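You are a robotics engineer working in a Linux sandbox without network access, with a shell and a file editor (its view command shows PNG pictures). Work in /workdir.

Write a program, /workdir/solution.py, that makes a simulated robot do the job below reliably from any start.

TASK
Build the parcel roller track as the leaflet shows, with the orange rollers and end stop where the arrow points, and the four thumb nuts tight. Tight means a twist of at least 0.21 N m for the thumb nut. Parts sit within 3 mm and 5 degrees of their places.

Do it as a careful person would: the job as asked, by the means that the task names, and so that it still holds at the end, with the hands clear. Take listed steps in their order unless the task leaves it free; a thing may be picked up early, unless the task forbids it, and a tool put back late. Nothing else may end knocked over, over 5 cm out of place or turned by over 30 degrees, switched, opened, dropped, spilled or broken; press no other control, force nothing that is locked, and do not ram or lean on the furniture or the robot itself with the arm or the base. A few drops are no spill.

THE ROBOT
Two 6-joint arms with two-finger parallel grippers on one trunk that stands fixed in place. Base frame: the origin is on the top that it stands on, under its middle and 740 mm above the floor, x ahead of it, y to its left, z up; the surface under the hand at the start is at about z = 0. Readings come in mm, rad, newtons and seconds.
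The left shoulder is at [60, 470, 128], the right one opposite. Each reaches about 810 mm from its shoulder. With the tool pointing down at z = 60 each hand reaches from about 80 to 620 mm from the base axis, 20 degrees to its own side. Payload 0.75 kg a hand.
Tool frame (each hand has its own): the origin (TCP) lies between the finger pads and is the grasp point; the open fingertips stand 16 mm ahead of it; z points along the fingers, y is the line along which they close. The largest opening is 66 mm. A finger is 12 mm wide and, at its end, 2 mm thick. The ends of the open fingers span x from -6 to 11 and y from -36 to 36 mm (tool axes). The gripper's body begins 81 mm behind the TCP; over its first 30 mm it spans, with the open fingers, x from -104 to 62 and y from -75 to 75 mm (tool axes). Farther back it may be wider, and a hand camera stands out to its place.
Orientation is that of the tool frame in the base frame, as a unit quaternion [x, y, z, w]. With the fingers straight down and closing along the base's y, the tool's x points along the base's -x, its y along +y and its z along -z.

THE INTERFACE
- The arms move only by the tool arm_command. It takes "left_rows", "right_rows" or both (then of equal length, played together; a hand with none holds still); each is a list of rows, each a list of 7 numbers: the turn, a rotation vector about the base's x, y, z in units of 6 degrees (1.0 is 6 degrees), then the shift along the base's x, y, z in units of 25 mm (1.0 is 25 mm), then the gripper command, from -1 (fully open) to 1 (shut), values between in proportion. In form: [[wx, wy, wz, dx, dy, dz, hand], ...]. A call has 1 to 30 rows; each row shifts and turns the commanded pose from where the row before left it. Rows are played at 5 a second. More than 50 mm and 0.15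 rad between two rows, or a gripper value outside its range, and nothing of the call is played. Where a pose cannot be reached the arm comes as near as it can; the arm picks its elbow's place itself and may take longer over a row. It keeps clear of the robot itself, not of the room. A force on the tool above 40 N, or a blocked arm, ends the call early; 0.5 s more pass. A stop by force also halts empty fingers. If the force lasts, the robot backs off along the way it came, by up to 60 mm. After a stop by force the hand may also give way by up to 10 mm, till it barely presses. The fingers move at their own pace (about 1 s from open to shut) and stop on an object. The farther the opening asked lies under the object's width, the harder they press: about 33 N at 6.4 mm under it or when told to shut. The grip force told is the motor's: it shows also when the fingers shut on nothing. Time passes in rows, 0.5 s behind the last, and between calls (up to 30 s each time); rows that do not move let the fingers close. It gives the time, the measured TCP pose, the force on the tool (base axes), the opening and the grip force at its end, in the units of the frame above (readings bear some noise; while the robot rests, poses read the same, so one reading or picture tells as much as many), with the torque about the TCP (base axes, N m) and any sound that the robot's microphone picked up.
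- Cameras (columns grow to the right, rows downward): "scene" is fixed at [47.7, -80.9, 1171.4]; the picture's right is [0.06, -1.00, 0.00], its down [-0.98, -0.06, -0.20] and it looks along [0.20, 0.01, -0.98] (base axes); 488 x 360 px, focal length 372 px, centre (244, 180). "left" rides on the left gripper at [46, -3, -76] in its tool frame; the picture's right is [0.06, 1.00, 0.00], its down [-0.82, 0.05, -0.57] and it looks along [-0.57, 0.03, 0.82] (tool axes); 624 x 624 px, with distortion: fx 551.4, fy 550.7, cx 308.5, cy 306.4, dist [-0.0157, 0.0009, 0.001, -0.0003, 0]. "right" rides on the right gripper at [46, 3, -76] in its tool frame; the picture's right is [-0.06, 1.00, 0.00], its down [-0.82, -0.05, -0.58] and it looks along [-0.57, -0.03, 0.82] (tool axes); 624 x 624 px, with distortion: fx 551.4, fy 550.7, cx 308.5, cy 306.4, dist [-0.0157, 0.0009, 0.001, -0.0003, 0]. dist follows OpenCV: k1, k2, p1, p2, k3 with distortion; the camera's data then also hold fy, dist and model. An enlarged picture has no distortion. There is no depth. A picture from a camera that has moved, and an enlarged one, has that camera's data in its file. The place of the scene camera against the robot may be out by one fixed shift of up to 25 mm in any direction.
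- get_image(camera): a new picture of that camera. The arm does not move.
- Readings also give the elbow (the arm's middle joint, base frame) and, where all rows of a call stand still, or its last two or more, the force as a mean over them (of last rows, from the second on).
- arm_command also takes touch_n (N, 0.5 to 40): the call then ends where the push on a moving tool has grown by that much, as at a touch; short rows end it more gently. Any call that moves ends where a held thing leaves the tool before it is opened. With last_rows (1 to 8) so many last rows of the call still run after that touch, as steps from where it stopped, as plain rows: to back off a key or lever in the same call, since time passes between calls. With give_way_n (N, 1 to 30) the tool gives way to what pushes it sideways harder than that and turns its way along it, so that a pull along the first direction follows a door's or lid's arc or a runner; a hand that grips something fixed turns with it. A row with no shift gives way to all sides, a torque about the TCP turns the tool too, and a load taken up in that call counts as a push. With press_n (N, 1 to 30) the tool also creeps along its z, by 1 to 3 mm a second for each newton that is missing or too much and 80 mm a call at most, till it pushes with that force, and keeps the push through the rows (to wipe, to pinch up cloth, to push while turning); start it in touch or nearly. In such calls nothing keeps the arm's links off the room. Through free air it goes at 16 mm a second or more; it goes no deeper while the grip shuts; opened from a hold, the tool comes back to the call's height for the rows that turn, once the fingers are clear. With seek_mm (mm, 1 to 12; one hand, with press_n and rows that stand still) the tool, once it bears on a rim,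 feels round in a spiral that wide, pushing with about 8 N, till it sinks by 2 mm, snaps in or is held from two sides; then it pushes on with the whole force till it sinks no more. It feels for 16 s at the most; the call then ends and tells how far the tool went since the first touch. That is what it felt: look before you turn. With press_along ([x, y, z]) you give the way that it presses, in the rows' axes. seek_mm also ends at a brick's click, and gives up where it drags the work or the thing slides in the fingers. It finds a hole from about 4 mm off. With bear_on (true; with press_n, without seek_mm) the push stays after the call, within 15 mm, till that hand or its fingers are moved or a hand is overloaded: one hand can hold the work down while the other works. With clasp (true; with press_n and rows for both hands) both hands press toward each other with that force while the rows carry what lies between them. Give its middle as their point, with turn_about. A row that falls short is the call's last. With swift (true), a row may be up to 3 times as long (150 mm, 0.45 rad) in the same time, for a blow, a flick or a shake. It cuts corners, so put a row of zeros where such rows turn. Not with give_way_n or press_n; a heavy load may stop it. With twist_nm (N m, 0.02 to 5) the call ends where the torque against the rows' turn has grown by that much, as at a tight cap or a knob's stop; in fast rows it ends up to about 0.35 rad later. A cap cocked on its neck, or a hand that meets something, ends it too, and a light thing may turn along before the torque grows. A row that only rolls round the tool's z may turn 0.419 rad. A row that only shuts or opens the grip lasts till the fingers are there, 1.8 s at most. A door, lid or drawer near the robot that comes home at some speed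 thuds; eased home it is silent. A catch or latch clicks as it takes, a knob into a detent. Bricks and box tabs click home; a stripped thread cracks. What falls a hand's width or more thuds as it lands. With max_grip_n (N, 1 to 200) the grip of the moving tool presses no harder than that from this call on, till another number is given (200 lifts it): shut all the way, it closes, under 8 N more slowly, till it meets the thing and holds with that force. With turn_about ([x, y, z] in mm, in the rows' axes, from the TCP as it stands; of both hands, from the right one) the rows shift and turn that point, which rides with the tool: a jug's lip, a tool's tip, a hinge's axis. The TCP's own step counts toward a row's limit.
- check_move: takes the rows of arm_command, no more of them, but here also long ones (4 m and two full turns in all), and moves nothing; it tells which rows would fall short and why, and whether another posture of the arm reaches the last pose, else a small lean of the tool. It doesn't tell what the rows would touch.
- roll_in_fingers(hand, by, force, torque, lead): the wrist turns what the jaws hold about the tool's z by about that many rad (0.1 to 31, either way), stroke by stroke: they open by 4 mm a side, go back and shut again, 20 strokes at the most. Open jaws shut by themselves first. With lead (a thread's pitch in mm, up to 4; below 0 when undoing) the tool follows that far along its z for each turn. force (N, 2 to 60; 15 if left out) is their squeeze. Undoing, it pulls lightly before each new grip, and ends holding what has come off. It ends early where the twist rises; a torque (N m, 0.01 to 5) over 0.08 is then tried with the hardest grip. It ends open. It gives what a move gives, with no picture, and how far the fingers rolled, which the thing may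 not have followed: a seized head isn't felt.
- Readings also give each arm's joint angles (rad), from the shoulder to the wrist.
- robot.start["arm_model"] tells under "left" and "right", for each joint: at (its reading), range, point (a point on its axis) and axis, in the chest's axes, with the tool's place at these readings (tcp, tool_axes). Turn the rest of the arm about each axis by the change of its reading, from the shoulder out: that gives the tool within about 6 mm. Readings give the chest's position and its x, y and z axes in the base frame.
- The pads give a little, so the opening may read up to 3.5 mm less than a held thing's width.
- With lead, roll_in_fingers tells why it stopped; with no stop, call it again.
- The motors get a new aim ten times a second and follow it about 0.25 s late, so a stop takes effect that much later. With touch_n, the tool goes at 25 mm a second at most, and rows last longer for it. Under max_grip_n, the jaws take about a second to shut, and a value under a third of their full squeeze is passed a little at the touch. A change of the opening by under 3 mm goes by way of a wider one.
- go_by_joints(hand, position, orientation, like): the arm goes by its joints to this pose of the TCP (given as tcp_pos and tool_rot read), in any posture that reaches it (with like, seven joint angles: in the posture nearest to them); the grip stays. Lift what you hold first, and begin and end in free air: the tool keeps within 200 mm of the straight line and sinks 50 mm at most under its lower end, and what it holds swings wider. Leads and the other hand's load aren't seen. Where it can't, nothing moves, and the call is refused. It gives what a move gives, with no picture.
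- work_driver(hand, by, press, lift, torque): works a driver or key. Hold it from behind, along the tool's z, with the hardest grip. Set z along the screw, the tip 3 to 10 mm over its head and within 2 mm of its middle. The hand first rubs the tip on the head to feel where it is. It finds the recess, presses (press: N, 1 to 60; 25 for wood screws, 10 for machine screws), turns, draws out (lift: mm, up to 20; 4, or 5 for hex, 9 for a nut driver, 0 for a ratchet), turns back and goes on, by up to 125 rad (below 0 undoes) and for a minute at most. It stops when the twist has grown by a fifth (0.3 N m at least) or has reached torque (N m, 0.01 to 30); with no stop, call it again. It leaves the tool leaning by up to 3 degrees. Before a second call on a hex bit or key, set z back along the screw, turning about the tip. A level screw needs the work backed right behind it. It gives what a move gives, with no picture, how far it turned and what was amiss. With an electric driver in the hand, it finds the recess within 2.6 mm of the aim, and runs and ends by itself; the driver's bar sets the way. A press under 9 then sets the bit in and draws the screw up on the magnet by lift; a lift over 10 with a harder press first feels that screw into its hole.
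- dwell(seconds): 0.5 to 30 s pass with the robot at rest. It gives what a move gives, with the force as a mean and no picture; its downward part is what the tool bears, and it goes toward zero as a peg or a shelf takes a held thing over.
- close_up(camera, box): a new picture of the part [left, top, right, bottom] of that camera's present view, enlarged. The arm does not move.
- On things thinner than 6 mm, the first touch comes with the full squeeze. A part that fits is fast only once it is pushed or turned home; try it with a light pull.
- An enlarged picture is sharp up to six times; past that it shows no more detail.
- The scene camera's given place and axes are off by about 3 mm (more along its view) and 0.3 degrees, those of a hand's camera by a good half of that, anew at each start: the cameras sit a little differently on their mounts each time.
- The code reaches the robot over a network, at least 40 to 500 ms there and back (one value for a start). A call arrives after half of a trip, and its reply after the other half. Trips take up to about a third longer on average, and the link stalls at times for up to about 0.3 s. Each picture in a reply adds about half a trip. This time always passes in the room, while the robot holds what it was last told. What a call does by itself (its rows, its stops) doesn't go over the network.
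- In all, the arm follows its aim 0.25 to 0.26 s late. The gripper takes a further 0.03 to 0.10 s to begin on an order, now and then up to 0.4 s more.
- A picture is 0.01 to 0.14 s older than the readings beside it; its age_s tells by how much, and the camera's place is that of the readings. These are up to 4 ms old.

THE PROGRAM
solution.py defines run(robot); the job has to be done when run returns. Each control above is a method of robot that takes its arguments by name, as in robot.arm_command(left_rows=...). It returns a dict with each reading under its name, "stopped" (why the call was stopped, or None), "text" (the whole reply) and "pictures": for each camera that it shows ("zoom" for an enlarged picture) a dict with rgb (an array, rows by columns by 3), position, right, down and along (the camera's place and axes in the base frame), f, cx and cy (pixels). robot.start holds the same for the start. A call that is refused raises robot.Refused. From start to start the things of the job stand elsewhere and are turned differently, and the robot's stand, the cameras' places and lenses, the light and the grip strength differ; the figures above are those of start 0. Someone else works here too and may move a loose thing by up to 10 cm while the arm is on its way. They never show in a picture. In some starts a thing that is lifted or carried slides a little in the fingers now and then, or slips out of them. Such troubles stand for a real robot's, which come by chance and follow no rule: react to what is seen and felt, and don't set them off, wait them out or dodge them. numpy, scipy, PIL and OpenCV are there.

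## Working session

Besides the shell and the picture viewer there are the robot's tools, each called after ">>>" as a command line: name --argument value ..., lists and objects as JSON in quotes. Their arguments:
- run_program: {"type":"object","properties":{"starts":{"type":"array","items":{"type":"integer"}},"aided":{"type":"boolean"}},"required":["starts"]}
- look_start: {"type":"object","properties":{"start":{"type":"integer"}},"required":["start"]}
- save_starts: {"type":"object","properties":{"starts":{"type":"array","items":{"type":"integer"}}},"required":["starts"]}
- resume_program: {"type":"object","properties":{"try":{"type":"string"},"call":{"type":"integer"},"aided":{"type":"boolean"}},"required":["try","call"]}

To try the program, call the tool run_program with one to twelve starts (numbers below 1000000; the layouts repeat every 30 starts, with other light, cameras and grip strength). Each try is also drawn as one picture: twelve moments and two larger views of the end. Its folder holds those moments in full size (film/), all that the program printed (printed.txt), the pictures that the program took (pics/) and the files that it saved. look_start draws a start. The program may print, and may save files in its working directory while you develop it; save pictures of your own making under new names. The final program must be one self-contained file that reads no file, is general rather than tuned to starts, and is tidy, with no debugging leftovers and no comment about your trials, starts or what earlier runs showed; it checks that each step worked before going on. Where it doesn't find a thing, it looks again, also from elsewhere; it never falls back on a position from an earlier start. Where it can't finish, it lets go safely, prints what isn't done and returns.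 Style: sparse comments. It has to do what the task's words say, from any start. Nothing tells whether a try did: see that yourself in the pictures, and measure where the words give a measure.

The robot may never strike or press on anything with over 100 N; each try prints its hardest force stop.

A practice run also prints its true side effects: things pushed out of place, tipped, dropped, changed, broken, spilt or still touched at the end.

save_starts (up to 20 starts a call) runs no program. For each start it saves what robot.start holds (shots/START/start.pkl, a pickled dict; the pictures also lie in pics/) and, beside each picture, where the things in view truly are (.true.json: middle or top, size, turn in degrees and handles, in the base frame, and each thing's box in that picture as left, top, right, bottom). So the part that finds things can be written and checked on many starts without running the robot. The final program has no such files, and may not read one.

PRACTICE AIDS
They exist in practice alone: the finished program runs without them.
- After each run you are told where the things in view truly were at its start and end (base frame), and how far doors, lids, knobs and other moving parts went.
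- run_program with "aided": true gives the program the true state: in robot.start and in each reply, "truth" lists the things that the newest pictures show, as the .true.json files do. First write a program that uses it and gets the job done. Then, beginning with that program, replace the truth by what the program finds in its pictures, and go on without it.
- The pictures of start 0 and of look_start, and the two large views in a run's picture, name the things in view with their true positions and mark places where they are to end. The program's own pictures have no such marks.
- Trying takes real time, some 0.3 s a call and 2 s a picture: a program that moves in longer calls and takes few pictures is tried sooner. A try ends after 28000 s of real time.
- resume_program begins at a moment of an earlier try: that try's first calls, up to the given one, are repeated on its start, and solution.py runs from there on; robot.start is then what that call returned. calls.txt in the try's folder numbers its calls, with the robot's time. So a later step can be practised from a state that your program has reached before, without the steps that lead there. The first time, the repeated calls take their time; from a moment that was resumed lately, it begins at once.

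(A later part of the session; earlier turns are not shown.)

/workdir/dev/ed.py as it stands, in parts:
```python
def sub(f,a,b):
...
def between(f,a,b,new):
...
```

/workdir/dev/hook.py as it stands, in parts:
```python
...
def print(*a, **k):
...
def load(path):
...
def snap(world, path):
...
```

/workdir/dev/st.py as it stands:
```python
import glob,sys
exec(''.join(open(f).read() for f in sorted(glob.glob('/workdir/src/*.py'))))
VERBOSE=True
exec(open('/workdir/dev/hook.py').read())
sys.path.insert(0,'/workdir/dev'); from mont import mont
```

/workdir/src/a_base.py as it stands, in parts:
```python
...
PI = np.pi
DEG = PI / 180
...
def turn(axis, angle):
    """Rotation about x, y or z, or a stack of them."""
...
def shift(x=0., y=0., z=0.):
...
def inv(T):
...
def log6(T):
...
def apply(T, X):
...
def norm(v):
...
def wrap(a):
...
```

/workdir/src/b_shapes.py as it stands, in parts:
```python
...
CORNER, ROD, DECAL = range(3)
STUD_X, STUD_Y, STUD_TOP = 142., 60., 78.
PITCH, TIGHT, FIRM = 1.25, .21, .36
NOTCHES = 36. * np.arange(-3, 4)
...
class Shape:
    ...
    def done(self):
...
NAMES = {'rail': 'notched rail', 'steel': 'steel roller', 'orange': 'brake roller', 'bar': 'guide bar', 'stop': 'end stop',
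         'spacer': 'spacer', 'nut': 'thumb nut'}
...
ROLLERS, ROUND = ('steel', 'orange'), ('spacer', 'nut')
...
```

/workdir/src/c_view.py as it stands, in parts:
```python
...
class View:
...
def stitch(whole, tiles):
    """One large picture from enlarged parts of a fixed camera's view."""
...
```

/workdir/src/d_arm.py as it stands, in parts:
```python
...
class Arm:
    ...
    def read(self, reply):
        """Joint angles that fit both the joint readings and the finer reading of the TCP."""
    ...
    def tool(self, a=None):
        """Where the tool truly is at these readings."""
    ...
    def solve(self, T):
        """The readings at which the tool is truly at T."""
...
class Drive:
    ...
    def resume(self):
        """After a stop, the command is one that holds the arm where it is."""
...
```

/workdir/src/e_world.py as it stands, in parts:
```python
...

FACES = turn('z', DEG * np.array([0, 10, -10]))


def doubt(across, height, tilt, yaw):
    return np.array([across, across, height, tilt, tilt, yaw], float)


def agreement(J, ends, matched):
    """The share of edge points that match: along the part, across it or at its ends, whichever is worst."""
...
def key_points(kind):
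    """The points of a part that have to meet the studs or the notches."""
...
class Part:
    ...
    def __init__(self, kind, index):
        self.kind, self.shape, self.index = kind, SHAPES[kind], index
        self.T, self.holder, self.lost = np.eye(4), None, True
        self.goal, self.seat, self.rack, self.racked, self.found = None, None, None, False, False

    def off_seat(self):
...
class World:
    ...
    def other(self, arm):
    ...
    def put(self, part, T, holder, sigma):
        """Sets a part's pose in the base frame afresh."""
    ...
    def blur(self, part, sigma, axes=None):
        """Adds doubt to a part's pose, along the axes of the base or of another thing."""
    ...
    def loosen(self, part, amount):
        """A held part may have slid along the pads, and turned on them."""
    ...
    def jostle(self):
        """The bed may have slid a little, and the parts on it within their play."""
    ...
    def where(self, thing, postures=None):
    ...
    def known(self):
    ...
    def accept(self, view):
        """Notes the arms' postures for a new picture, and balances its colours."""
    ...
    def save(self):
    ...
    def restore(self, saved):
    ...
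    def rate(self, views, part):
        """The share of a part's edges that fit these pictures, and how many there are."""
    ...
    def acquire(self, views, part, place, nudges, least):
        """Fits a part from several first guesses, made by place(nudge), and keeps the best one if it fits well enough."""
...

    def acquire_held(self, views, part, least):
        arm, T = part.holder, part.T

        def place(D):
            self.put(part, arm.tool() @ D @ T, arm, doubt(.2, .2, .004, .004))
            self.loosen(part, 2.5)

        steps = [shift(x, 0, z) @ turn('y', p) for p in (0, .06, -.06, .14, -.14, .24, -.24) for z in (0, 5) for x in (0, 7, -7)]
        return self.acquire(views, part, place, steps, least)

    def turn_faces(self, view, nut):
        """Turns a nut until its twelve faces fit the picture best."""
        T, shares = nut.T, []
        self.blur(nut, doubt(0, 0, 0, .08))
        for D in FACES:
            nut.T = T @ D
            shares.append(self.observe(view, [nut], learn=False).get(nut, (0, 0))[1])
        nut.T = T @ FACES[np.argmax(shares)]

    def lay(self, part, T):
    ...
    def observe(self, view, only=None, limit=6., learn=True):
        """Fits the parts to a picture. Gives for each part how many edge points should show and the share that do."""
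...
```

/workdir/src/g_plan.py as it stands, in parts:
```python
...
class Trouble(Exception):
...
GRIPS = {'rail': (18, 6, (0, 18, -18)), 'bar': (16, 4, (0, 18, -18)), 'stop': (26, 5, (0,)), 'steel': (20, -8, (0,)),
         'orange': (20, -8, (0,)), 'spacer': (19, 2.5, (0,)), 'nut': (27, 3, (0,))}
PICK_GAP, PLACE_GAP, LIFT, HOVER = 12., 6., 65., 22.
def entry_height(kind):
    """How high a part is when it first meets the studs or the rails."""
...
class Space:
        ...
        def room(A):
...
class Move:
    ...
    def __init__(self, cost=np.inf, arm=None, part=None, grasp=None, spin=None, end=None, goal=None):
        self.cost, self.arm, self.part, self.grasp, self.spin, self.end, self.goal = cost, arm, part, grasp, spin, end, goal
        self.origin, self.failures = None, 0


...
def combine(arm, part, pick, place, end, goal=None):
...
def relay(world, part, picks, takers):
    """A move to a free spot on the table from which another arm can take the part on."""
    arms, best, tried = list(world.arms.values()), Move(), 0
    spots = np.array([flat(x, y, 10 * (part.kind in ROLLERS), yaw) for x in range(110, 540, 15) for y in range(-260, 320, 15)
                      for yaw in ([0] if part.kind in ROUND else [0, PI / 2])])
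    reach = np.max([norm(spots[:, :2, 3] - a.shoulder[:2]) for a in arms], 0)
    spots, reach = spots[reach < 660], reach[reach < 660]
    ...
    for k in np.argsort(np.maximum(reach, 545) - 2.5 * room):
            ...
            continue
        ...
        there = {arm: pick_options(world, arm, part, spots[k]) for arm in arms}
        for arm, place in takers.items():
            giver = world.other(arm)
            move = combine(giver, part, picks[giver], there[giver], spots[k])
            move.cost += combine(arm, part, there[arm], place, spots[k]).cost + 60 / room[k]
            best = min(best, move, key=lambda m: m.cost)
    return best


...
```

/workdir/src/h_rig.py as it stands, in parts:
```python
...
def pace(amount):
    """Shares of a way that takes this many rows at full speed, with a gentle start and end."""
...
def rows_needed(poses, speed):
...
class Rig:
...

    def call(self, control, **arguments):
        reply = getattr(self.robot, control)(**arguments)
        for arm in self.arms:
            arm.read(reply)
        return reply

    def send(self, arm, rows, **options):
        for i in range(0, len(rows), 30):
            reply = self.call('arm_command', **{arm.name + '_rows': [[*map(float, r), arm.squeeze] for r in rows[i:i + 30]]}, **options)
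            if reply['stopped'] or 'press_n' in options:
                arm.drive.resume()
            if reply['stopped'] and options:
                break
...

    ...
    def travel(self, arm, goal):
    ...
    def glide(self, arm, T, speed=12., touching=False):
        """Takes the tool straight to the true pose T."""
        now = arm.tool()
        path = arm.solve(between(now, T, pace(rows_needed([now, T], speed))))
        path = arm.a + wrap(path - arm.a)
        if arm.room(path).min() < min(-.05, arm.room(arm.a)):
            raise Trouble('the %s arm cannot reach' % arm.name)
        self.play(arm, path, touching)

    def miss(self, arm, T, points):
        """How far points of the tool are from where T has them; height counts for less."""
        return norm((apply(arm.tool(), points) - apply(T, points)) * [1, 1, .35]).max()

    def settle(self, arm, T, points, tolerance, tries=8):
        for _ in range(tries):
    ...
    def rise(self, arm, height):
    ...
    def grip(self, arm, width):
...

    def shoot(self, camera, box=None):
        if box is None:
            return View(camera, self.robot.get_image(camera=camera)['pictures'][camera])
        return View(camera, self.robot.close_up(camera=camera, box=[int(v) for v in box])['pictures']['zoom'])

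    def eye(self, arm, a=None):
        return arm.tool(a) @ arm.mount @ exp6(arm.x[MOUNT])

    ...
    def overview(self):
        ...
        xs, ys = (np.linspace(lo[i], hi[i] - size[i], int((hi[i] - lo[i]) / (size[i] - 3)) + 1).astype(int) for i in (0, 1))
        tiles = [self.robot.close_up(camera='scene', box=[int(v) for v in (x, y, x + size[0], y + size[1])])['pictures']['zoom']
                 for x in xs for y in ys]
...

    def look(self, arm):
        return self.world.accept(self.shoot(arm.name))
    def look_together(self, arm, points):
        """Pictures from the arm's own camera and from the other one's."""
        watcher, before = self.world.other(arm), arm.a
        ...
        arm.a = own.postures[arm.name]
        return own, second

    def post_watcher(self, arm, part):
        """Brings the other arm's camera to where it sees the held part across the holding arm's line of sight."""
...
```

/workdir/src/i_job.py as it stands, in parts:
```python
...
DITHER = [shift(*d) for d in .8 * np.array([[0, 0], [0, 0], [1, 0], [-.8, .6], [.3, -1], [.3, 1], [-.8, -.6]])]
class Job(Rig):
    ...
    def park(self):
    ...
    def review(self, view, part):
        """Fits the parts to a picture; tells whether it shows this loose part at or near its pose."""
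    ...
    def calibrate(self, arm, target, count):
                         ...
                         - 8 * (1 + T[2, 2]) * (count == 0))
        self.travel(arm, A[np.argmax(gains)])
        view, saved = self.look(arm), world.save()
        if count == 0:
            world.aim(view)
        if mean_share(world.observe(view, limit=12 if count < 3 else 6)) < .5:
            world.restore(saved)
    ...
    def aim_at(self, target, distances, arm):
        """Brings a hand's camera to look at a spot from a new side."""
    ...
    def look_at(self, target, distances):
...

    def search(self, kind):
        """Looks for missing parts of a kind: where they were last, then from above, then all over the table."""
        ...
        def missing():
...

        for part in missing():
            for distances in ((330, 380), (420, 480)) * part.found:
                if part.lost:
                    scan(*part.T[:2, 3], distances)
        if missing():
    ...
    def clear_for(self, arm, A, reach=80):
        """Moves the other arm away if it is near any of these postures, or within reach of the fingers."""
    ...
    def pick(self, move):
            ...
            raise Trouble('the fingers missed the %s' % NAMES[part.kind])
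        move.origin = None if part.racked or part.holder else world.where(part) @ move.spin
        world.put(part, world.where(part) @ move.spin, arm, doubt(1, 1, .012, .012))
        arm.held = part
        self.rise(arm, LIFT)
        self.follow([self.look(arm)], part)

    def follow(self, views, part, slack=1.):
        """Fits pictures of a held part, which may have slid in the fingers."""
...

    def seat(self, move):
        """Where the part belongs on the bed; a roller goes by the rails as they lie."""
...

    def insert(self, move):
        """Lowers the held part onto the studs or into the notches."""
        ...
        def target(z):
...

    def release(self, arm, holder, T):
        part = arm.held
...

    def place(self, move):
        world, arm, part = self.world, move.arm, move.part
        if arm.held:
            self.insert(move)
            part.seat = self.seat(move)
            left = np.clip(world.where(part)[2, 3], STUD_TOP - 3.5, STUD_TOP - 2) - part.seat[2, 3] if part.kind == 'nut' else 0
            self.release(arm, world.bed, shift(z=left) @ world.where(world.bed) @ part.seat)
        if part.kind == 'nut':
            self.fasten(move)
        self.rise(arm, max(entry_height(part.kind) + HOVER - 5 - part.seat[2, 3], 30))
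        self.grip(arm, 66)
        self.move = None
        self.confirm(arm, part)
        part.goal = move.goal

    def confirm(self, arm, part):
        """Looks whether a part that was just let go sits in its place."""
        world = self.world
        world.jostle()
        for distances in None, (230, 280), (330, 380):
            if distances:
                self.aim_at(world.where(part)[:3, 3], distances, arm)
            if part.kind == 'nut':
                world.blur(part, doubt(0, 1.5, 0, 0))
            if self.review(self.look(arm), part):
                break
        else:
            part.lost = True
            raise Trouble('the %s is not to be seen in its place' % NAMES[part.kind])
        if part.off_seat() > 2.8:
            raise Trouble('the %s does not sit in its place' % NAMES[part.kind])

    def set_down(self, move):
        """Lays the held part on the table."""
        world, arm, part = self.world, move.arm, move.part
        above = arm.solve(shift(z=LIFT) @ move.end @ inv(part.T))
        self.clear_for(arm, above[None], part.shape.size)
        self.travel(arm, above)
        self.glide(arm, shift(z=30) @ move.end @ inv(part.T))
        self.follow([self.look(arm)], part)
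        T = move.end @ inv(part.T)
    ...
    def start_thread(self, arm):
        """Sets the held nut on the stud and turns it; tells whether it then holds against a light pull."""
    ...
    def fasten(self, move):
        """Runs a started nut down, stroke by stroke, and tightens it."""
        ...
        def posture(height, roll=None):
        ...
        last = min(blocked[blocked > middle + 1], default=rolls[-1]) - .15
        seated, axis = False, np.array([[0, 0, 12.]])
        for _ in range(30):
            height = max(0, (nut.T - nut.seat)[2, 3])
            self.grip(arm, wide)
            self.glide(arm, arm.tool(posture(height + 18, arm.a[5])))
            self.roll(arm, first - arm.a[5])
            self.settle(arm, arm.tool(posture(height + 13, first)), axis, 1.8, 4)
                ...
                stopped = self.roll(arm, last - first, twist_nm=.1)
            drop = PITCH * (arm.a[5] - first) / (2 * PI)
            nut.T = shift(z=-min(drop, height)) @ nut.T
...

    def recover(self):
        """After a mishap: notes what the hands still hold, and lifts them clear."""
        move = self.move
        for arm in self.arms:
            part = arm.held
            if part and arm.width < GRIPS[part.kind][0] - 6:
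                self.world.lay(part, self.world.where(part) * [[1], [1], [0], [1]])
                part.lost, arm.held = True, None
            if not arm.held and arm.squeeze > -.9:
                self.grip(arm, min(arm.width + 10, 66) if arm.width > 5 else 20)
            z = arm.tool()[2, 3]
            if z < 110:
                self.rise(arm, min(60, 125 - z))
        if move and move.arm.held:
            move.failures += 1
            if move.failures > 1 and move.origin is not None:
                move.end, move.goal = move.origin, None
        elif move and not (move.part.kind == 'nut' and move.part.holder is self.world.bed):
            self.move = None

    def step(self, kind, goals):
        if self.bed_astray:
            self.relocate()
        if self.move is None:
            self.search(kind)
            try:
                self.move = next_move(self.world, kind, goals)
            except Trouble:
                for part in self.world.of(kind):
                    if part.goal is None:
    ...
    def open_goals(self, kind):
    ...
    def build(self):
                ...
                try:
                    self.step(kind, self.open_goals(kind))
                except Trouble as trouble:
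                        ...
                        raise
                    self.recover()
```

View /workdir/view/a.png

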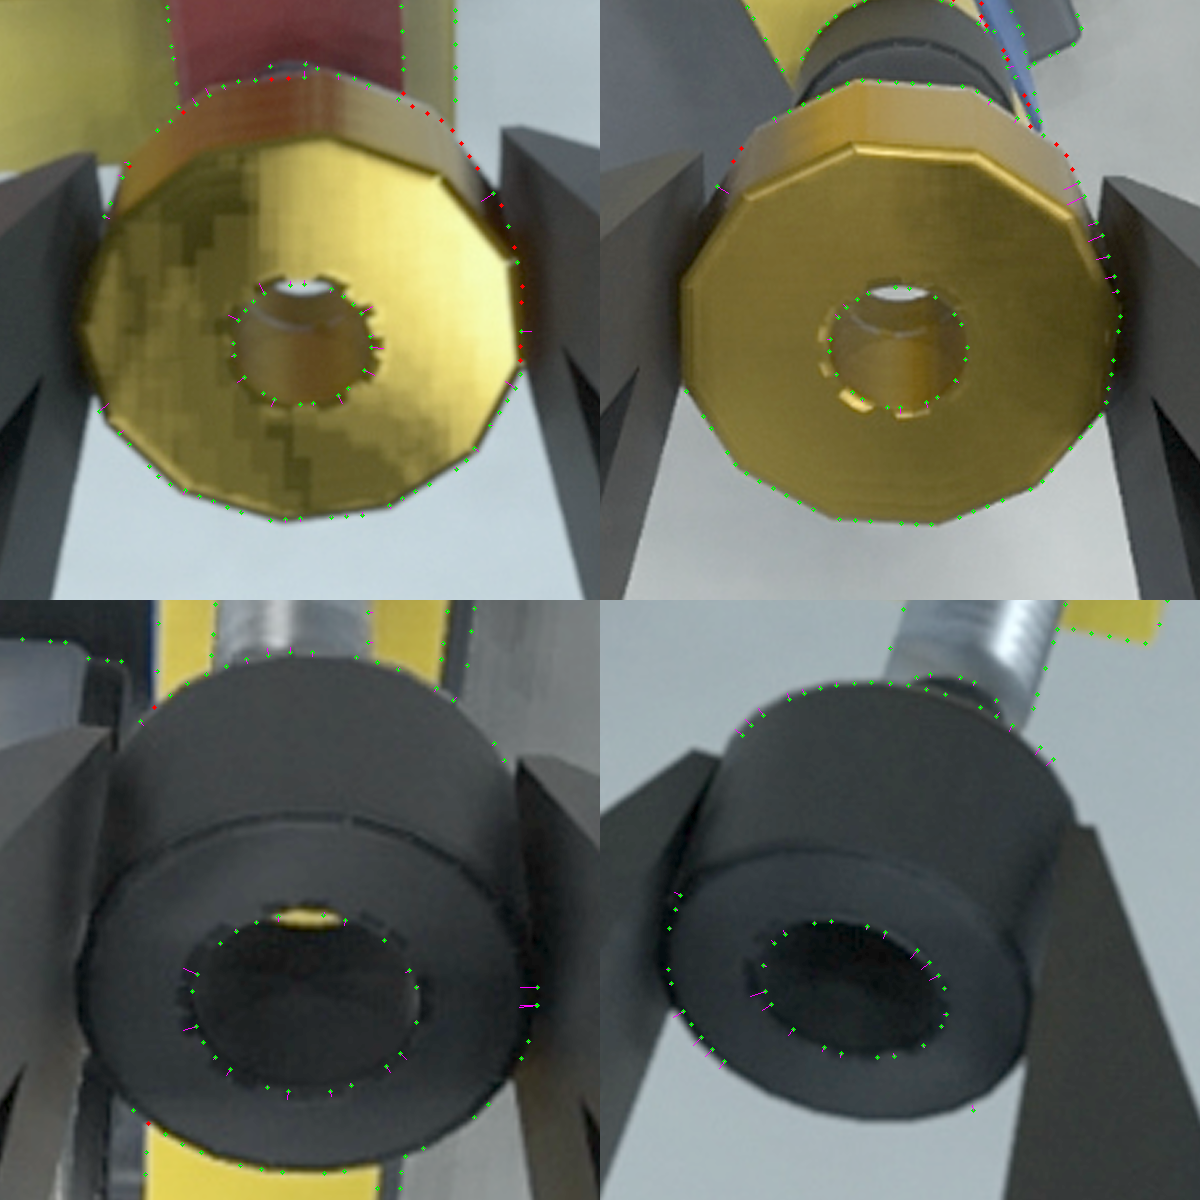

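```bash
cd /workdir; cat dev/ed.py; cat > /tmp/e1.py <<'E'
exec(open('/workdir/dev/ed.py').read())
between('e_world','    def acquire_held(self','    def turn_faces(self','''    def track(self, views, part):
        """Tries first small, then large slides of a held part, and starts from the one that fits the pictures best."""
        before, best = self.save(), (-1, part.T)
        for D, amount, handicap in SLIDES:
            if best[0] > .74 - 1.5 * handicap:
                break
            part.T = D @ part.T
            self.loosen(part, amount)
            if part.kind == 'nut':
                self.turn_faces(views[0], part)
            for view in views:
                self.observe(view, [part])
            share, n = self.rate(views, part)
            best = max(best, (share * (n >= 20) - handicap, part.T), key=lambda b: b[0])
            self.restore(before)
        if best[0] > .3:
            slid = norm(apply(best[1], key_points(part.kind)) - apply(part.T, key_points(part.kind))).max()
            part.T = best[1]
            self.loosen(part, np.clip(slid / 2, .5, 1))
        return best[0]

''')
sub('e_world','''FACES = turn('z', DEG * np.array([0, 10, -10]))
''','''FACES = turn('z', DEG * np.array([0, 10, -10]))
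# Guesses at how a part has slid in the fingers: the slide, how far to look round it, and how much better it has to fit.
SLIDES = [(np.eye(4), .3, 0), (np.eye(4), 1.5, .03)] + [
    (shift(x, 0, z) @ turn('y', p), amount, handicap)
    for xs, zs, ps, amount, handicap in [((0, 2, -2), (0,), (0, .016, -.016, .035, -.035), .6, .06),
                                         ((0, 7, -7), (0, 5), (0, .06, -.06, .14, -.14, .24, -.24), 2.5, .14)]
    for p in ps for z in zs for x in xs]
''')
E
python3 /tmp/e1.py; cat > dev/t25.py <<'E'
exec(open('/workdir/dev/st.py').read())
import collections,time
out=collections.defaultdict(list)
for run in sys.argv[1].split(','):
  J,n=load(glob.glob('/workdir/runs/%s/state_*_end.pkl'%run)[0]); w=J.world
  ks=sorted(int(f[-8:-4]) for f in glob.glob('/workdir/runs/%s/snap/*.pkl'%run))
  for k in ks:
    v,part,grasp=snap(w,'/workdir/runs/%s/snap/%04d.pkl'%(run,k))
    if part is None or not isinstance(part.holder,Arm) or v.camera!=part.holder.name: continue
    vs=[v]
    if k-1 in ks:
        vs.append(snap(w,'/workdir/runs/%s/snap/%04d.pkl'%(run,k-1))[0]); snap(w,'/workdir/runs/%s/snap/%04d.pkl'%(run,k))
    s0=w.rate(vs,part)[0]; a=log6(grasp@part.T)*[1,1,1,57.3,57.3,57.3]; t=time.time()
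    s=w.track(vs,part); t=time.time()-t
    r=[w.observe(v).get(part,(0,0)) for v in vs]
    b=log6(grasp@part.T)*[1,1,1,57.3,57.3,57.3]
    out[part.kind,len(vs)].append(s)
    if s<.65 or abs(s-s0)>.15: print(run[-7:],k,part.kind,'%.2f -> %.2f'%(s0,s),' '.join('%d:%.2f'%q for q in r),b,'%.1fs'%t)
for k in sorted(out): print(k,len(out[k]),np.percentile(out[k],[0,25,50,100]))
E
python3 dev/t25.py 028_start9,028_start11
```

```text
def sub(f,a,b):
    f='/workdir/src/'+f+'.py' if '/' not in f else f
    s=open(f).read(); assert s.count(a)==1,(f,a,s.count(a)); open(f,'w').write(s.replace(a,b))
def between(f,a,b,new):
    f='/workdir/src/'+f+'.py'
    s=open(f).read(); assert s.count(a)==1,(f,a,s.count(a)); i=s.index(a); j=s.index(b,i) if b else len(s); open(f,'w').write(s[:i]+new+s[j:])
_start9 71 rail 0.53 -> 0.69 331:0.47 217:0.54 [-0.29 -0.31  0.73  0.18  0.47  0.06] 0.8s
_start9 621 spacer 0.63 -> 0.55 59:0.72 18:0.37 [ 0.16 -0.57  2.19  0.03  1.41 -0.21] 1.7s
_start9 627 spacer 0.50 -> 0.52 60:0.74 18:0.12 [ 0.66 -0.6   1.87 -0.03 -1.01 -0.21] 6.9s
_start9 637 spacer 0.61 -> 0.52 59:0.66 18:0.14 [ 0.5  -0.6   1.93 -0.08 -0.05 -0.21] 6.9s
_start9 647 spacer 0.57 -> 0.60 59:0.84 18:0.28 [ 0.72 -0.57  1.73 -0.05 -1.39 -0.21] 2.5s
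_start9 654 spacer 0.61 -> 0.57 58:0.75 18:0.10 [ 0.41 -0.61  2.01 -0.1  -0.12 -0.21] 2.4s
_start9 663 spacer 0.63 -> 0.60 59:0.82 18:0.22 [ 0.63 -0.57  1.91 -0.13 -0.85 -0.21] 2.5s
_start9 673 spacer 0.50 -> 0.56 59:0.63 18:0.09 [ 0.35 -0.62  2.14 -0.19 -0.63 -0.21] 2.5s
_start9 719 nut 0.53 -> 0.70 88:0.68 [-0.56 -0.42  0.22  0.2   0.07  8.21] 0.1s
start11 56 rail 0.55 -> 0.83 353:0.89 [-0.09 -0.79  0.77 -0.25  0.03 -0.05] 0.5s
start11 75 rail 0.55 -> 0.73 316:0.58 205:0.09 [-0.73 -0.63  0.93  0.21  0.35  0.14] 0.4s
start11 101 rail 0.51 -> 0.69 319:0.58 205:0.10 [-0.69 -0.68  0.9   0.1   0.18  0.18] 0.9s
start11 106 rail 0.51 -> 0.70 325:0.61 195:0.33 [-0.52 -0.6   0.72  0.15 -0.04  0.18] 1.1s
start11 113 rail 0.56 -> 0.75 327:0.53 208:0.29 [-0.89 -0.65  0.88  0.17  1.29  0.2 ] 0.3s
start11 117 rail 0.49 -> 0.65 314:0.54 199:0.33 [-0.95 -0.71  0.88  0.08  1.33  0.24] 1.5s
start11 139 rail 0.49 -> 0.72 301:0.27 208:0.61 [-0.36 -0.64  0.39  0.17  3.02  0.06] 0.3s
('bar', 1) 2 [0.97 0.98 0.98 0.99]
('bar', 2) 7 [0.83 0.84 0.86 0.97]
('nut', 1) 3 [0.7  0.75 0.8  0.83]
('nut', 2) 5 [0.65 0.66 0.67 0.82]
('orange', 1) 2 [0.98 0.98 0.98 0.98]
('orange', 2) 4 [0.89 0.9  0.92 0.96]
('rail', 1) 4 [0.72 0.8  0.85 0.88]
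('rail', 2) 22 [0.65 0.71 0.73 0.82]
('spacer', 1) 2 [0.78 0.82 0.86 0.93]
('spacer', 2) 14 [0.52 0.56 0.63 0.92]
('steel', 1) 5 [0.88 0.92 0.94 0.98]
('steel', 2) 10 [0.74 0.78 0.82 0.9 ]
('stop', 1) 1 [0.87 0.87 0.87 0.87]
('stop', 2) 2 [0.86 0.86 0.87 0.88]
```

```bash
cd /workdir; cat > /tmp/e1.py <<'E'
exec(open('/workdir/dev/ed.py').read())
between('e_world','    def track(self','    def turn_faces(self','''    def track(self, views, part):
        """Fits a held part, trying first small slides, then large ones; gives the share of its edges that fit."""
        before = self.save()
        best, fitted = .3, before
        for D, amount, handicap in SLIDES:
            if best > .76 - 1.5 * handicap:
                break
            part.T = D @ part.T
            self.loosen(part, amount)
            if part.kind == 'nut':
                self.turn_faces(views[-1], part)
            for view in views:
                self.observe(view, [part])
            share, n = self.rate(views, part)
            if share - handicap > best and n >= 20:
                best, fitted = share - handicap, self.save()
            self.restore(before)
        self.restore(fitted)
        return self.rate(views, part)[0]

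''')
E
python3 /tmp/e1.py; cat > dev/t25.py <<'E'
exec(open('/workdir/dev/st.py').read())
import collections,time
out=collections.defaultdict(list)
for run in sys.argv[1].split(','):
  J,n=load(glob.glob('/workdir/runs/%s/state_*_end.pkl'%run)[0]); w=J.world
  ks=sorted(int(f[-8:-4]) for f in glob.glob('/workdir/runs/%s/snap/*.pkl'%run))
  for k in ks:
    v,part,grasp=snap(w,'/workdir/runs/%s/snap/%04d.pkl'%(run,k))
    if part is None or not isinstance(part.holder,Arm) or v.camera!=part.holder.name: continue
    vs=[v]
    if k-1 in ks:
        vs.insert(0,snap(w,'/workdir/runs/%s/snap/%04d.pkl'%(run,k-1))[0]); snap(w,'/workdir/runs/%s/snap/%04d.pkl'%(run,k))
    if len(sys.argv)>2: vs=vs[::-1]
    s0=w.rate(vs,part)[0]; a=log6(grasp@part.T)*[1,1,1,57.3,57.3,57.3]; t=time.time()
    for v in vs: w.observe(v,[p for p in w.known() if p is not part])
    s=w.track(vs,part); t=time.time()-t
    r=[w.observe(v,learn=False).get(part,(0,0)) for v in vs]
    b=log6(grasp@part.T)*[1,1,1,57.3,57.3,57.3]
    out[part.kind,len(vs)].append(s)
    if s<.65 or abs(s-s0)>.15 or part.kind=='rail' and len(sys.argv)==2: print(run[-7:],k,part.kind,'%.2f -> %.2f'%(s0,s),' '.join('%d:%.2f'%q for q in r),b,'%.1fs'%t)
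for k in sorted(out): print(k,len(out[k]),np.percentile(out[k],[0,25,50,100]))
E
python3 dev/t25.py 028_start9,028_start11;  python3 dev/t25.py 028_start9,028_start11 r | tail -14
```

```text
_start9 56 rail 0.89 -> 0.88 351:0.88 [-0.17 -0.56  1.37 -0.08 -0.11 -0.15] 0.2s
_start9 64 rail 0.73 -> 0.74 205:0.57 333:0.86 [-0.19 -0.46  1.54  0.03 -0.05 -0.11] 0.4s
_start9 71 rail 0.53 -> 0.76 213:0.62 331:0.86 [-0.19 -0.45  1.5   0.11 -0.06 -0.09] 0.3s
_start9 95 rail 0.86 -> 0.72 305:0.71 [ 0.31 -0.29  0.83 -0.11  1.3   0.06] 0.2s
_start9 103 rail 0.76 -> 0.77 207:0.74 306:0.80 [ 1.29 -0.29  0.67 -0.1  -0.28  0.01] 0.4s
_start9 109 rail 0.64 -> 0.78 188:0.77 306:0.79 [ 1.24 -0.29  0.74 -0.1  -0.24 -0.01] 0.3s
_start9 621 spacer 0.63 -> 0.78 18:0.58 58:0.65 [ 0.83 -0.38  1.94  0.1  -2.91 -0.21] 1.9s
_start9 627 spacer 0.50 -> 0.67 18:0.35 58:0.78 [ 0.94 -0.45  1.75  0.08 -2.55 -0.21] 1.7s
_start9 647 spacer 0.57 -> 0.74 18:0.35 58:0.98 [ 0.75 -0.49  1.82  0.04 -1.4  -0.21] 1.1s
_start9 673 spacer 0.50 -> 0.62 18:0.37 57:0.74 [ 0.59 -0.43  2.28 -0.11 -2.73 -0.21] 2.1s
_start9 719 nut 0.53 -> 0.70 88:0.70 [-0.61 -0.48  0.27  0.19  0.07  7.93] 0.5s
_start9 727 nut 0.56 -> 0.72 24:0.94 92:0.58 [ 0.1  -0.14  0.61  0.33 -2.02 -9.77] 4.6s
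start11 56 rail 0.55 -> 0.89 348:0.89 [-0.03 -0.7   0.8  -0.18  0.03 -0.05] 0.6s
start11 64 rail 0.54 -> 0.74 201:0.56 326:0.88 [-0.   -0.57  0.55  0.13  0.01 -0.03] 0.4s
start11 75 rail 0.55 -> 0.76 204:0.62 313:0.87 [ 0.07 -0.62  0.59  0.1  -0.58 -0.05] 0.5s
start11 79 rail 0.55 -> 0.70 199:0.50 312:0.85 [-0.   -0.67  0.59  0.09 -0.61 -0.01] 0.6s
start11 88 rail 0.78 -> 0.75 205:0.55 324:0.87 [-0.41 -0.64  0.5   0.09  2.01  0.06] 0.5s
start11 92 rail 0.77 -> 0.75 200:0.60 324:0.87 [-0.42 -0.64  0.47  0.05  2.04  0.04] 0.4s
start11 101 rail 0.51 -> 0.71 203:0.52 315:0.86 [ 0.08 -0.64  0.59  0.04 -0.72  0.  ] 0.6s
start11 106 rail 0.51 -> 0.75 197:0.63 312:0.85 [ 0.13 -0.6   0.56  0.09 -0.85  0.05] 0.4s
start11 113 rail 0.56 -> 0.75 206:0.60 327:0.88 [-0.16 -0.64  0.58  0.11  0.46  0.06] 0.4s
start11 117 rail 0.49 -> 0.69 196:0.44 327:0.87 [-0.22 -0.7   0.59  0.07  0.48  0.07] 0.7s
start11 126 rail 0.74 -> 0.73 203:0.57 300:0.85 [-0.65 -0.68  0.49  0.04  3.13  0.04] 0.5s
start11 130 rail 0.75 -> 0.72 198:0.55 300:0.86 [-0.68 -0.67  0.54 -0.04  3.16  0.02] 0.5s
start11 139 rail 0.49 -> 0.76 208:0.64 300:0.86 [-0.61 -0.66  0.48 -0.02  2.99  0.02] 0.4s
start11 164 rail 0.87 -> 0.87 308:0.87 [-0.18 -0.34  1.14 -0.02 -0.08  0.23] 0.2s
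start11 174 rail 0.84 -> 0.84 211:0.84 308:0.84 [-0.02 -0.37  1.   -0.01 -0.16  0.21] 0.5s
start11 182 rail 0.80 -> 0.80 203:0.78 310:0.83 [-0.03 -0.42  1.   -0.09  0.08  0.13] 0.4s
start11 187 rail 0.82 -> 0.82 210:0.76 310:0.87 [-0.18 -0.46  1.09 -0.17  0.54  0.14] 0.5s
start11 197 rail 0.78 -> 0.79 239:0.82 339:0.76 [-0.73 -0.47  0.88 -0.26  4.35  0.08] 0.5s
start11 205 rail 0.83 -> 0.83 239:0.80 343:0.85 [-1.42 -0.55  0.55 -0.49  8.64  0.11] 0.4s
start11 214 rail 0.78 -> 0.79 239:0.84 322:0.76 [-1.88 -0.56 -0.09 -0.57 12.07  0.33] 0.5s
('bar', 1) 2 [0.97 0.98 0.98 0.99]
('bar', 2) 7 [0.85 0.85 0.86 0.97]
('nut', 1) 3 [0.7  0.75 0.8  0.83]
('nut', 2) 5 [0.68 0.69 0.72 0.82]
('orange', 1) 2 [0.98 0.98 0.98 0.98]
('orange', 2) 4 [0.88 0.91 0.92 0.97]
('rail', 1) 4 [0.72 0.83 0.87 0.89]
('rail', 2) 22 [0.69 0.74 0.75 0.84]
('spacer', 1) 2 [0.78 0.82 0.87 0.96]
('spacer', 2) 14 [0.62 0.69 0.77 0.92]
('steel', 1) 5 [0.88 0.92 0.94 0.98]
('steel', 2) 10 [0.75 0.79 0.8  0.88]
('stop', 1) 1 [0.87 0.87 0.87 0.87]
('stop', 2) 2 [0.81 0.82 0.83 0.86]
('bar', 1) 2 [0.97 0.98 0.98 0.99]
('bar', 2) 7 [0.85 0.85 0.86 0.97]
('nut', 1) 3 [0.7  0.75 0.8  0.83]
('nut', 2) 5 [0.65 0.69 0.69 0.82]
('orange', 1) 2 [0.98 0.98 0.98 0.98]
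('orange', 2) 4 [0.89 0.91 0.93 0.96]
('rail', 1) 4 [0.72 0.83 0.87 0.89]
('rail', 2) 22 [0.68 0.75 0.75 0.83]
('spacer', 1) 2 [0.78 0.82 0.87 0.96]
('spacer', 2) 14 [0.53 0.61 0.67 0.92]
('steel', 1) 5 [0.88 0.92 0.94 0.98]
('steel', 2) 10 [0.76 0.77 0.78 0.91]
('stop', 1) 1 [0.87 0.87 0.87 0.87]
('stop', 2) 2 [0.86 0.86 0.86 0.86]
```

```bash
cd /workdir; cat > /tmp/e1.py <<'E'
exec(open('/workdir/dev/ed.py').read())
sub('e_world','''            if share - handicap > best and n >= 20:
                best, fitted = share - handicap, self.save()''','''            share -= handicap * (.8 + 80 / max(n, 1))
            if share > best and n >= 20:
                best, fitted = share, self.save()''')
sub('e_world','''self.goal, self.seat, self.rack, self.racked, self.found = None, None, None, False, False''',
 '''self.goal, self.seat, self.origin, self.rack, self.racked, self.found = None, None, None, None, False, False''')
sub('b_shapes','''STUD_X, STUD_Y, STUD_TOP = 142., 60., 78.
''','''# Under its thread, a stud widens in a step.
STUD_X, STUD_Y, STUD_TOP, STUD_STEP = 142., 60., 78., 62.7
''')
sub('g_plan','''        self.origin, self.failures = None, 0
''','''        self.failures = 0
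''')
sub('g_plan','''    """A move to a free spot on the table from which another arm can take the part on."""''','''    """A move to a free spot on the table, where the part can be taken anew."""''')
sub('g_plan','''        for arm, place in takers.items():
            giver = world.other(arm)
            move = combine(giver, part, picks[giver], there[giver], spots[k])
            move.cost += combine(arm, part, there[arm], place, spots[k]).cost + 60 / room[k]
            best = min(best, move, key=lambda m: m.cost)
''','''        onward = min(combine(arm, part, there[arm], takers[arm], spots[k]).cost for arm in arms)
        for arm in arms:
            move = combine(arm, part, picks[arm], there[arm], spots[k])
            move.cost += onward + 60 / room[k]
            best = min(best, move, key=lambda m: m.cost)
''')
between('h_rig','    def call(self','    def send(self','''    def call(self, control, **arguments):
        try:
            return getattr(self.robot, control)(**arguments)
        except self.robot.Refused as refusal:
            raise Trouble('%s was refused: %s' % (control, refusal))

''')
sub('h_rig','''**options)
            if reply['stopped'] or 'press_n' in options:
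                arm.drive.resume()
''','''**options)
            for each in self.arms:
                each.read(reply)
                if reply['stopped'] and each is arm or 'press_n' in options and each is arm:
                    each.drive.resume()
''') if 0 else None
sub('h_rig','''**options)
            if reply['stopped'] or 'press_n' in options:
''','''**options)
            for each in self.arms:
                each.read(reply)
            if reply['stopped'] or 'press_n' in options:
''')
sub('h_rig','''        now = arm.tool()
        path = arm.solve(between(now, T, pace(rows_needed([now, T], speed))))
        path = arm.a + wrap(path - arm.a)
''','''        now = arm.tool()
        self.trace(arm, between(now, T, pace(rows_needed([now, T], speed))), touching)

    def stir(self, arm, T, radius):
        """Takes the tool slowly to T, in spirals round its way."""
        t = np.linspace(0, 1, 61)[1:]
        aside = radius * np.sin(2 * PI * t)[:, None] * np.c_[np.cos(42 * t), np.sin(42 * t)]
        self.trace(arm, np.array([shift(*d) for d in aside]) @ between(arm.tool(), T, t), True)

    def trace(self, arm, poses, touching):
        path = arm.a + wrap(arm.solve(poses) - arm.a)
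''')
sub('h_rig','''self.robot.get_image(camera=camera)['pictures'][camera])
        return View(camera, self.robot.close_up(camera=camera, box=[int(v) for v in box])['pictures']['zoom'])''','''self.picture(camera, box))''') if 0 else None
between('h_rig','    def shoot(self','    def eye(self','''    def picture(self, camera, box=None):
        if box is None:
            return self.call('get_image', camera=camera)['pictures'][camera]
        return self.call('close_up', camera=camera, box=[int(v) for v in box])['pictures']['zoom']

    def shoot(self, camera, box=None):
        return View(camera, self.picture(camera, box))

''')
between('h_rig','        tiles = [self.robot','    def look(self','''        tiles = [self.picture('scene', (x, y, x + size[0], y + size[1])) for x in xs for y in ys]
        return self.world.accept(stitch(self.picture('scene'), tiles))

''')
sub('h_rig','''        """Pictures from the arm's own camera and from the other one's."""''','''        """Pictures from the other arm's camera and from the arm's own."""''')
sub('h_rig','return own, second','return second, own')

sub('i_job','''        self.travel(arm, A[np.argmax(gains)])
        view''','''        try:
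            self.travel(arm, A[np.argmax(gains)])
        except Trouble:
            return None
        view''')
sub('i_job','''    def search(self, kind):''','''    def find_on_bed(self, part):
        """Looks whether a part that has left the fingers lies in one of its places, or hangs over it on the studs."""
        world, last = self.world, self.world.where(part)
        for goal in self.open_goals(part.kind):
            T = world.where(world.bed) @ goal
            if part.lost and norm((T - last)[:2, 3]) < 60:
                view = self.look_at(T[:3, 3], (280, 340))
                world.jostle()
                world.observe(view)
                tilts = [shift(z=STUD_STEP - goal[2, 3] - STUD_X * abs(p)) @ turn('y', p) for p in (0, .025, -.025, .05, -.05)]
                nudges = [np.eye(4)] + tilts[:{'rail': 5, 'bar': 5, 'stop': 1, 'spacer': 1}.get(part.kind, 0)]
                if world.acquire([view], part, lambda D: world.put(part, T @ D, world.bed, doubt(1, 1.5, .01, .01)), nudges, .66):
                    part.seat = goal
                    part.goal = goal if part.off_seat() < 2.8 else None

    def search(self, kind):''')
sub('i_job','''        for part in missing():
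            for distances''','''        for part in missing():
            if part.found and kind != 'nut':
                self.find_on_bed(part)
            for distances''')
sub('i_job','''        move.origin = None if part.racked or part.holder else world.where(part) @ move.spin
        world.put(part, world.where(part) @ move.spin, arm, doubt(1, 1, .012, .012))
        arm.held = part
        self.rise(arm, LIFT)
        self.follow([self.look(arm)], part)
''','''        on_bed, T = part.holder is world.bed, world.where(part) @ move.spin
        part.origin = part.origin if on_bed else T
        world.put(part, T, arm, doubt(1, 1, .006, .006))
        arm.held = part
        if on_bed:
            self.withdraw(arm)
        else:
            self.rise(arm, LIFT)
        if not arm.held:
            raise Trouble('the %s sticks' % NAMES[part.kind])
        self.follow([self.look(arm)], part)

    def withdraw(self, arm):
        """Lifts a hand straight up, clear of the studs. It lets go of a part that sticks."""
        for _ in range(12):
            T = arm.tool()
            if T[2, 3] > 120:
                break
            self.glide(arm, shift(z=14) @ T, 7, touching=True)
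            if arm.held and arm.tool()[2, 3] < T[2, 3] + 6:
                self.glide(arm, T, 7, touching=True)
                self.abandon(arm)

    def abandon(self, arm):
        """Opens the fingers; where the part then lies has to be found out."""
        part = arm.held
        self.release(arm, None, self.world.where(part))
        self.world.lay(part, part.T * [[1], [1], [0], [1]])
        part.lost = True
''')
between('i_job','    def follow(self','    def seat(self','''    def follow(self, views, part):
        """Fits pictures of a held part, which may have slid in the fingers."""
        world, built = self.world, []
        for view in views:
            result = world.observe(view, [p for p in world.known() if p is not part])
            built += [result[p] for p in world.built() if p in result]
        if len(views) > 1 and sum(n * (s - .3) for n, s in built) < 0:
            self.bed_astray = True
            raise Trouble('the track bed is not where it was')
        if world.track(views, part) < .3:
            raise Trouble('the %s is not to be seen in the fingers' % NAMES[part.kind])

''')
between('i_job','    def insert(self','    def release(self','''    def target(self, z):
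        """The tool pose that holds the part right over its place, at height z."""
        world, move = self.world, self.move
        return world.where(world.bed) @ shift(z=z - move.end[2, 3]) @ self.seat(move) @ inv(move.part.T)

    def heights(self):
        """How high the two ends of the held part are."""
        part = self.move.part
        return apply(self.world.where(part), key_points(part.kind)[:2])[:, 2]

    def watch(self, touched=False):
        arm, part = self.move.arm, self.move.part
        if touched:
            self.world.blur(self.world.bed, doubt(.7, 0, 0, .003))
        X = np.vstack([key_points(part.kind) + d for d in 45 * np.r_[np.eye(3), -np.eye(3)]])
        self.follow(self.look_together(arm, apply(self.world.where(part), X)), part)

    def enter(self, arm, part):
        """Brings the held part onto the studs or into the notches."""
        entry = entry_height(part.kind)

        def settle(z, tolerance, tries=8, aside=np.eye(4)):
            self.settle(arm, aside @ self.target(entry + z), apply(part.T, key_points(part.kind)), tolerance, tries)

        above = arm.solve(self.target(entry + HOVER))
        self.clear_for(arm, np.array([above, arm.solve(self.target(self.move.end[2, 3]))]), part.shape.size)
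        self.travel(arm, above)
        self.glide(arm, self.target(entry + HOVER - 6))
        self.post_watcher(arm, part)
        for aside in DITHER:
            self.world.jostle()
            settle(9, 1.5)
            for _ in range(4):
                self.watch()
                if self.miss(arm, self.target(self.heights().mean()), apply(part.T, key_points(part.kind))) < 2.5:
                    break
                settle(8, 1.)
            settle(5.5, 1.2, 3, aside)
            settle(2.5, .7, 7, aside)
            if part.kind == 'nut':
                if self.start_thread(arm):
                    return
            else:
                self.glide(arm, aside @ self.target(entry - 7), 3, touching=True)
                self.watch(touched=True)
                if self.heights().max() < entry - 3.5 and np.ptp(self.heights()) < 4.5:
                    return
            self.rise(arm, entry + 12 - self.heights().min())
        raise Trouble('the %s does not go in' % NAMES[part.kind])

    def pass_step(self, arm, part):
        """Lowers the held part over the step of the studs; where it catches, it is stirred round."""
        for radius in 0, 1.3, 2, 1.6, 2.6:
            self.glide(arm, self.target(STUD_STEP + 2.5), 3, touching=True)
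            if radius:
                self.stir(arm, self.target(STUD_STEP - 5), radius)
            else:
                self.glide(arm, self.target(STUD_STEP - 5), 2, touching=True)
            self.watch(touched=True)
            if self.heights().max() < STUD_STEP - 1.3:
                return
        raise Trouble('the %s does not go down' % NAMES[part.kind])

    def lower(self, arm, part):
        bottom = self.move.end[2, 3]
        for _ in range(3):
            z = self.heights().mean()
            for z in [*np.linspace(z, bottom + 3, max(0, int((z - bottom + 5) / 9)) + 1)[1:], bottom + .3, bottom - .3, bottom - 1.5]:
                if self.heights().mean() < bottom + 1.2:
                    return
                self.glide(arm, self.target(z), 5, touching=True)
                if self.heights().mean() > z + 6:
                    break
            if self.heights().mean() < bottom + 1.2:
                return
            self.rise(arm, 2)
            self.watch(touched=True)
        raise Trouble('the %s does not go down' % NAMES[part.kind])

''')
between('i_job','    def place(self','    def set_down(self','''    def place(self, move):
        world, arm, part = self.world, move.arm, move.part
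        if arm.held:
            self.enter(arm, part)
            if part.kind not in ROLLERS + ('nut',):
                self.pass_step(arm, part)
            if part.kind != 'nut':
                self.lower(arm, part)
            self.leave(move)
        if part.kind == 'nut':
            self.fasten(move)
        self.rise(arm, max(entry_height(part.kind) + HOVER - 5 - part.seat[2, 3], 30))
        self.grip(arm, 66)
        self.confirm(arm, part)
        part.goal, self.move = move.goal, None

    def leave(self, move):
        """Lets go of a part in its place; a nut is still at the top of its thread."""
        world, part = self.world, move.part
        part.seat = self.seat(move)
        z = np.clip(world.where(part)[2, 3], STUD_TOP - 3.5, STUD_TOP - 2) if part.kind == 'nut' else part.seat[2, 3]
        self.release(move.arm, world.bed, shift(z=z - part.seat[2, 3]) @ world.where(world.bed) @ part.seat)

    def confirm(self, arm, part):
        """Looks whether a part that was just let go sits in its place."""
        world = self.world
        world.jostle()
        for distances in None, (230, 280), (330, 380):
            if distances:
                self.aim_at(world.where(part)[:3, 3], distances, arm)
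            if part.kind == 'nut':
                world.blur(part, doubt(0, 1.5, 0, 0))
            if self.review(self.look(arm), part):
                break
        else:
            part.lost = part.kind != 'nut'
            raise Trouble('the %s is not to be seen in its place' % NAMES[part.kind])
        if part.off_seat() > 2.8:
            raise Trouble('the %s does not sit in its place' % NAMES[part.kind])

''')
sub('i_job','''        seated, axis = False, np.array([[0, 0, 12.]])
''','''        seated, axis = False, np.array([[0, 0, 12.]])
        if norm((arm.tool() - world.where(nut))[:2, 3]) > 8 or arm.tool()[2, 3] > 110:
            self.clear_for(arm, posture(30)[None])
            self.travel(arm, posture(30))
            self.confirm_nut = None
''') if 0 else None
sub('i_job','''        seated, axis = False, np.array([[0, 0, 12.]])
''','''        seated, axis = False, np.array([[0, 0, 12.]])
        if norm((arm.tool() - world.where(nut))[:2, 3]) > 8:
            self.clear_for(arm, posture(35)[None])
            self.travel(arm, posture(35))
''')
sub('i_job','''            drop = PITCH *''','''            if arm.width < GRIPS['nut'][0] - 5:
                nut.lost = True
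                raise Trouble('the nut is not on its stud')
            drop = PITCH *''')
between('i_job','    def recover(self','    def step(self','''    def recover(self):
        """After a mishap: notes what the hands still hold, and lifts them clear."""
        move = self.move
        for arm in self.arms:
            part = arm.held
            if part and arm.width < GRIPS[part.kind][0] - 6:
                if part.kind == 'nut' and move.goal is not None and norm((arm.tool() - self.target(STUD_TOP))[:3, 3]) < 5:
                    self.leave(move)
                else:
                    self.abandon(arm)
            if not arm.held and arm.squeeze > -.9:
                self.grip(arm, min(arm.width + 10, 66) if arm.width > 5 else 20)
            self.withdraw(arm)
        if move and move.arm.held:
            move.failures += 1
            if move.failures > 1 and move.part.origin is not None:
                self.turn_back(move)
        elif move and not (move.part.kind == 'nut' and move.part.holder is self.world.bed and not move.part.lost):
            self.move = None

    def turn_back(self, move):
        move.end, move.goal = move.part.origin, None

''')
sub('i_job','''            self.search(kind)
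            try:''','''            self.search(kind)
            goals = self.open_goals(kind)
            if not goals:
                return
            try:''')
sub('i_job','def step(self, kind, goals):','def step(self, kind):')
sub('i_job','self.step(kind, self.open_goals(kind))','self.step(kind)')
sub('i_job','''                    self.recover()
''','''                    self.recover()

    def finish(self):
        """Puts down what is still held, looks the work over and clears the hands away; gives what is not done."""
        world, astray = self.world, []
        try:
            self.recover()
            if self.move and self.move.arm.held:
                self.turn_back(self.move)
                self.set_down(self.move)
            if world.bed.found:
                view = self.look_at(world.where(world.bed)[:3, 3], (360, 420))
                world.jostle()
                astray = [p for p, (n, share) in world.observe(view).items() if p.goal is not None and n > 30
                          and (share < .2 or p.off_seat() > 3)]
            self.park()
        except Trouble as trouble:
            print('While clearing away:', trouble)
            for arm in self.arms:
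                if arm.held:
                    self.rise(arm, 3 - apply(world.where(arm.held), arm.held.shape.skin)[:, 2].min(), touch_n=8)
        return [NAMES[p.kind] for p in world.parts[1:] if p.goal is None or p in astray]
''')
E
python3 /tmp/e1.py; python3 dev/names.py | grep -v "unused local"
```

```text
unused globals {'Job', 'TABLE', 'finger_shape'}
unused method Job survey
unused method Job build
unused method Job finish
stored, never read {'fit'}
longest line 145
```

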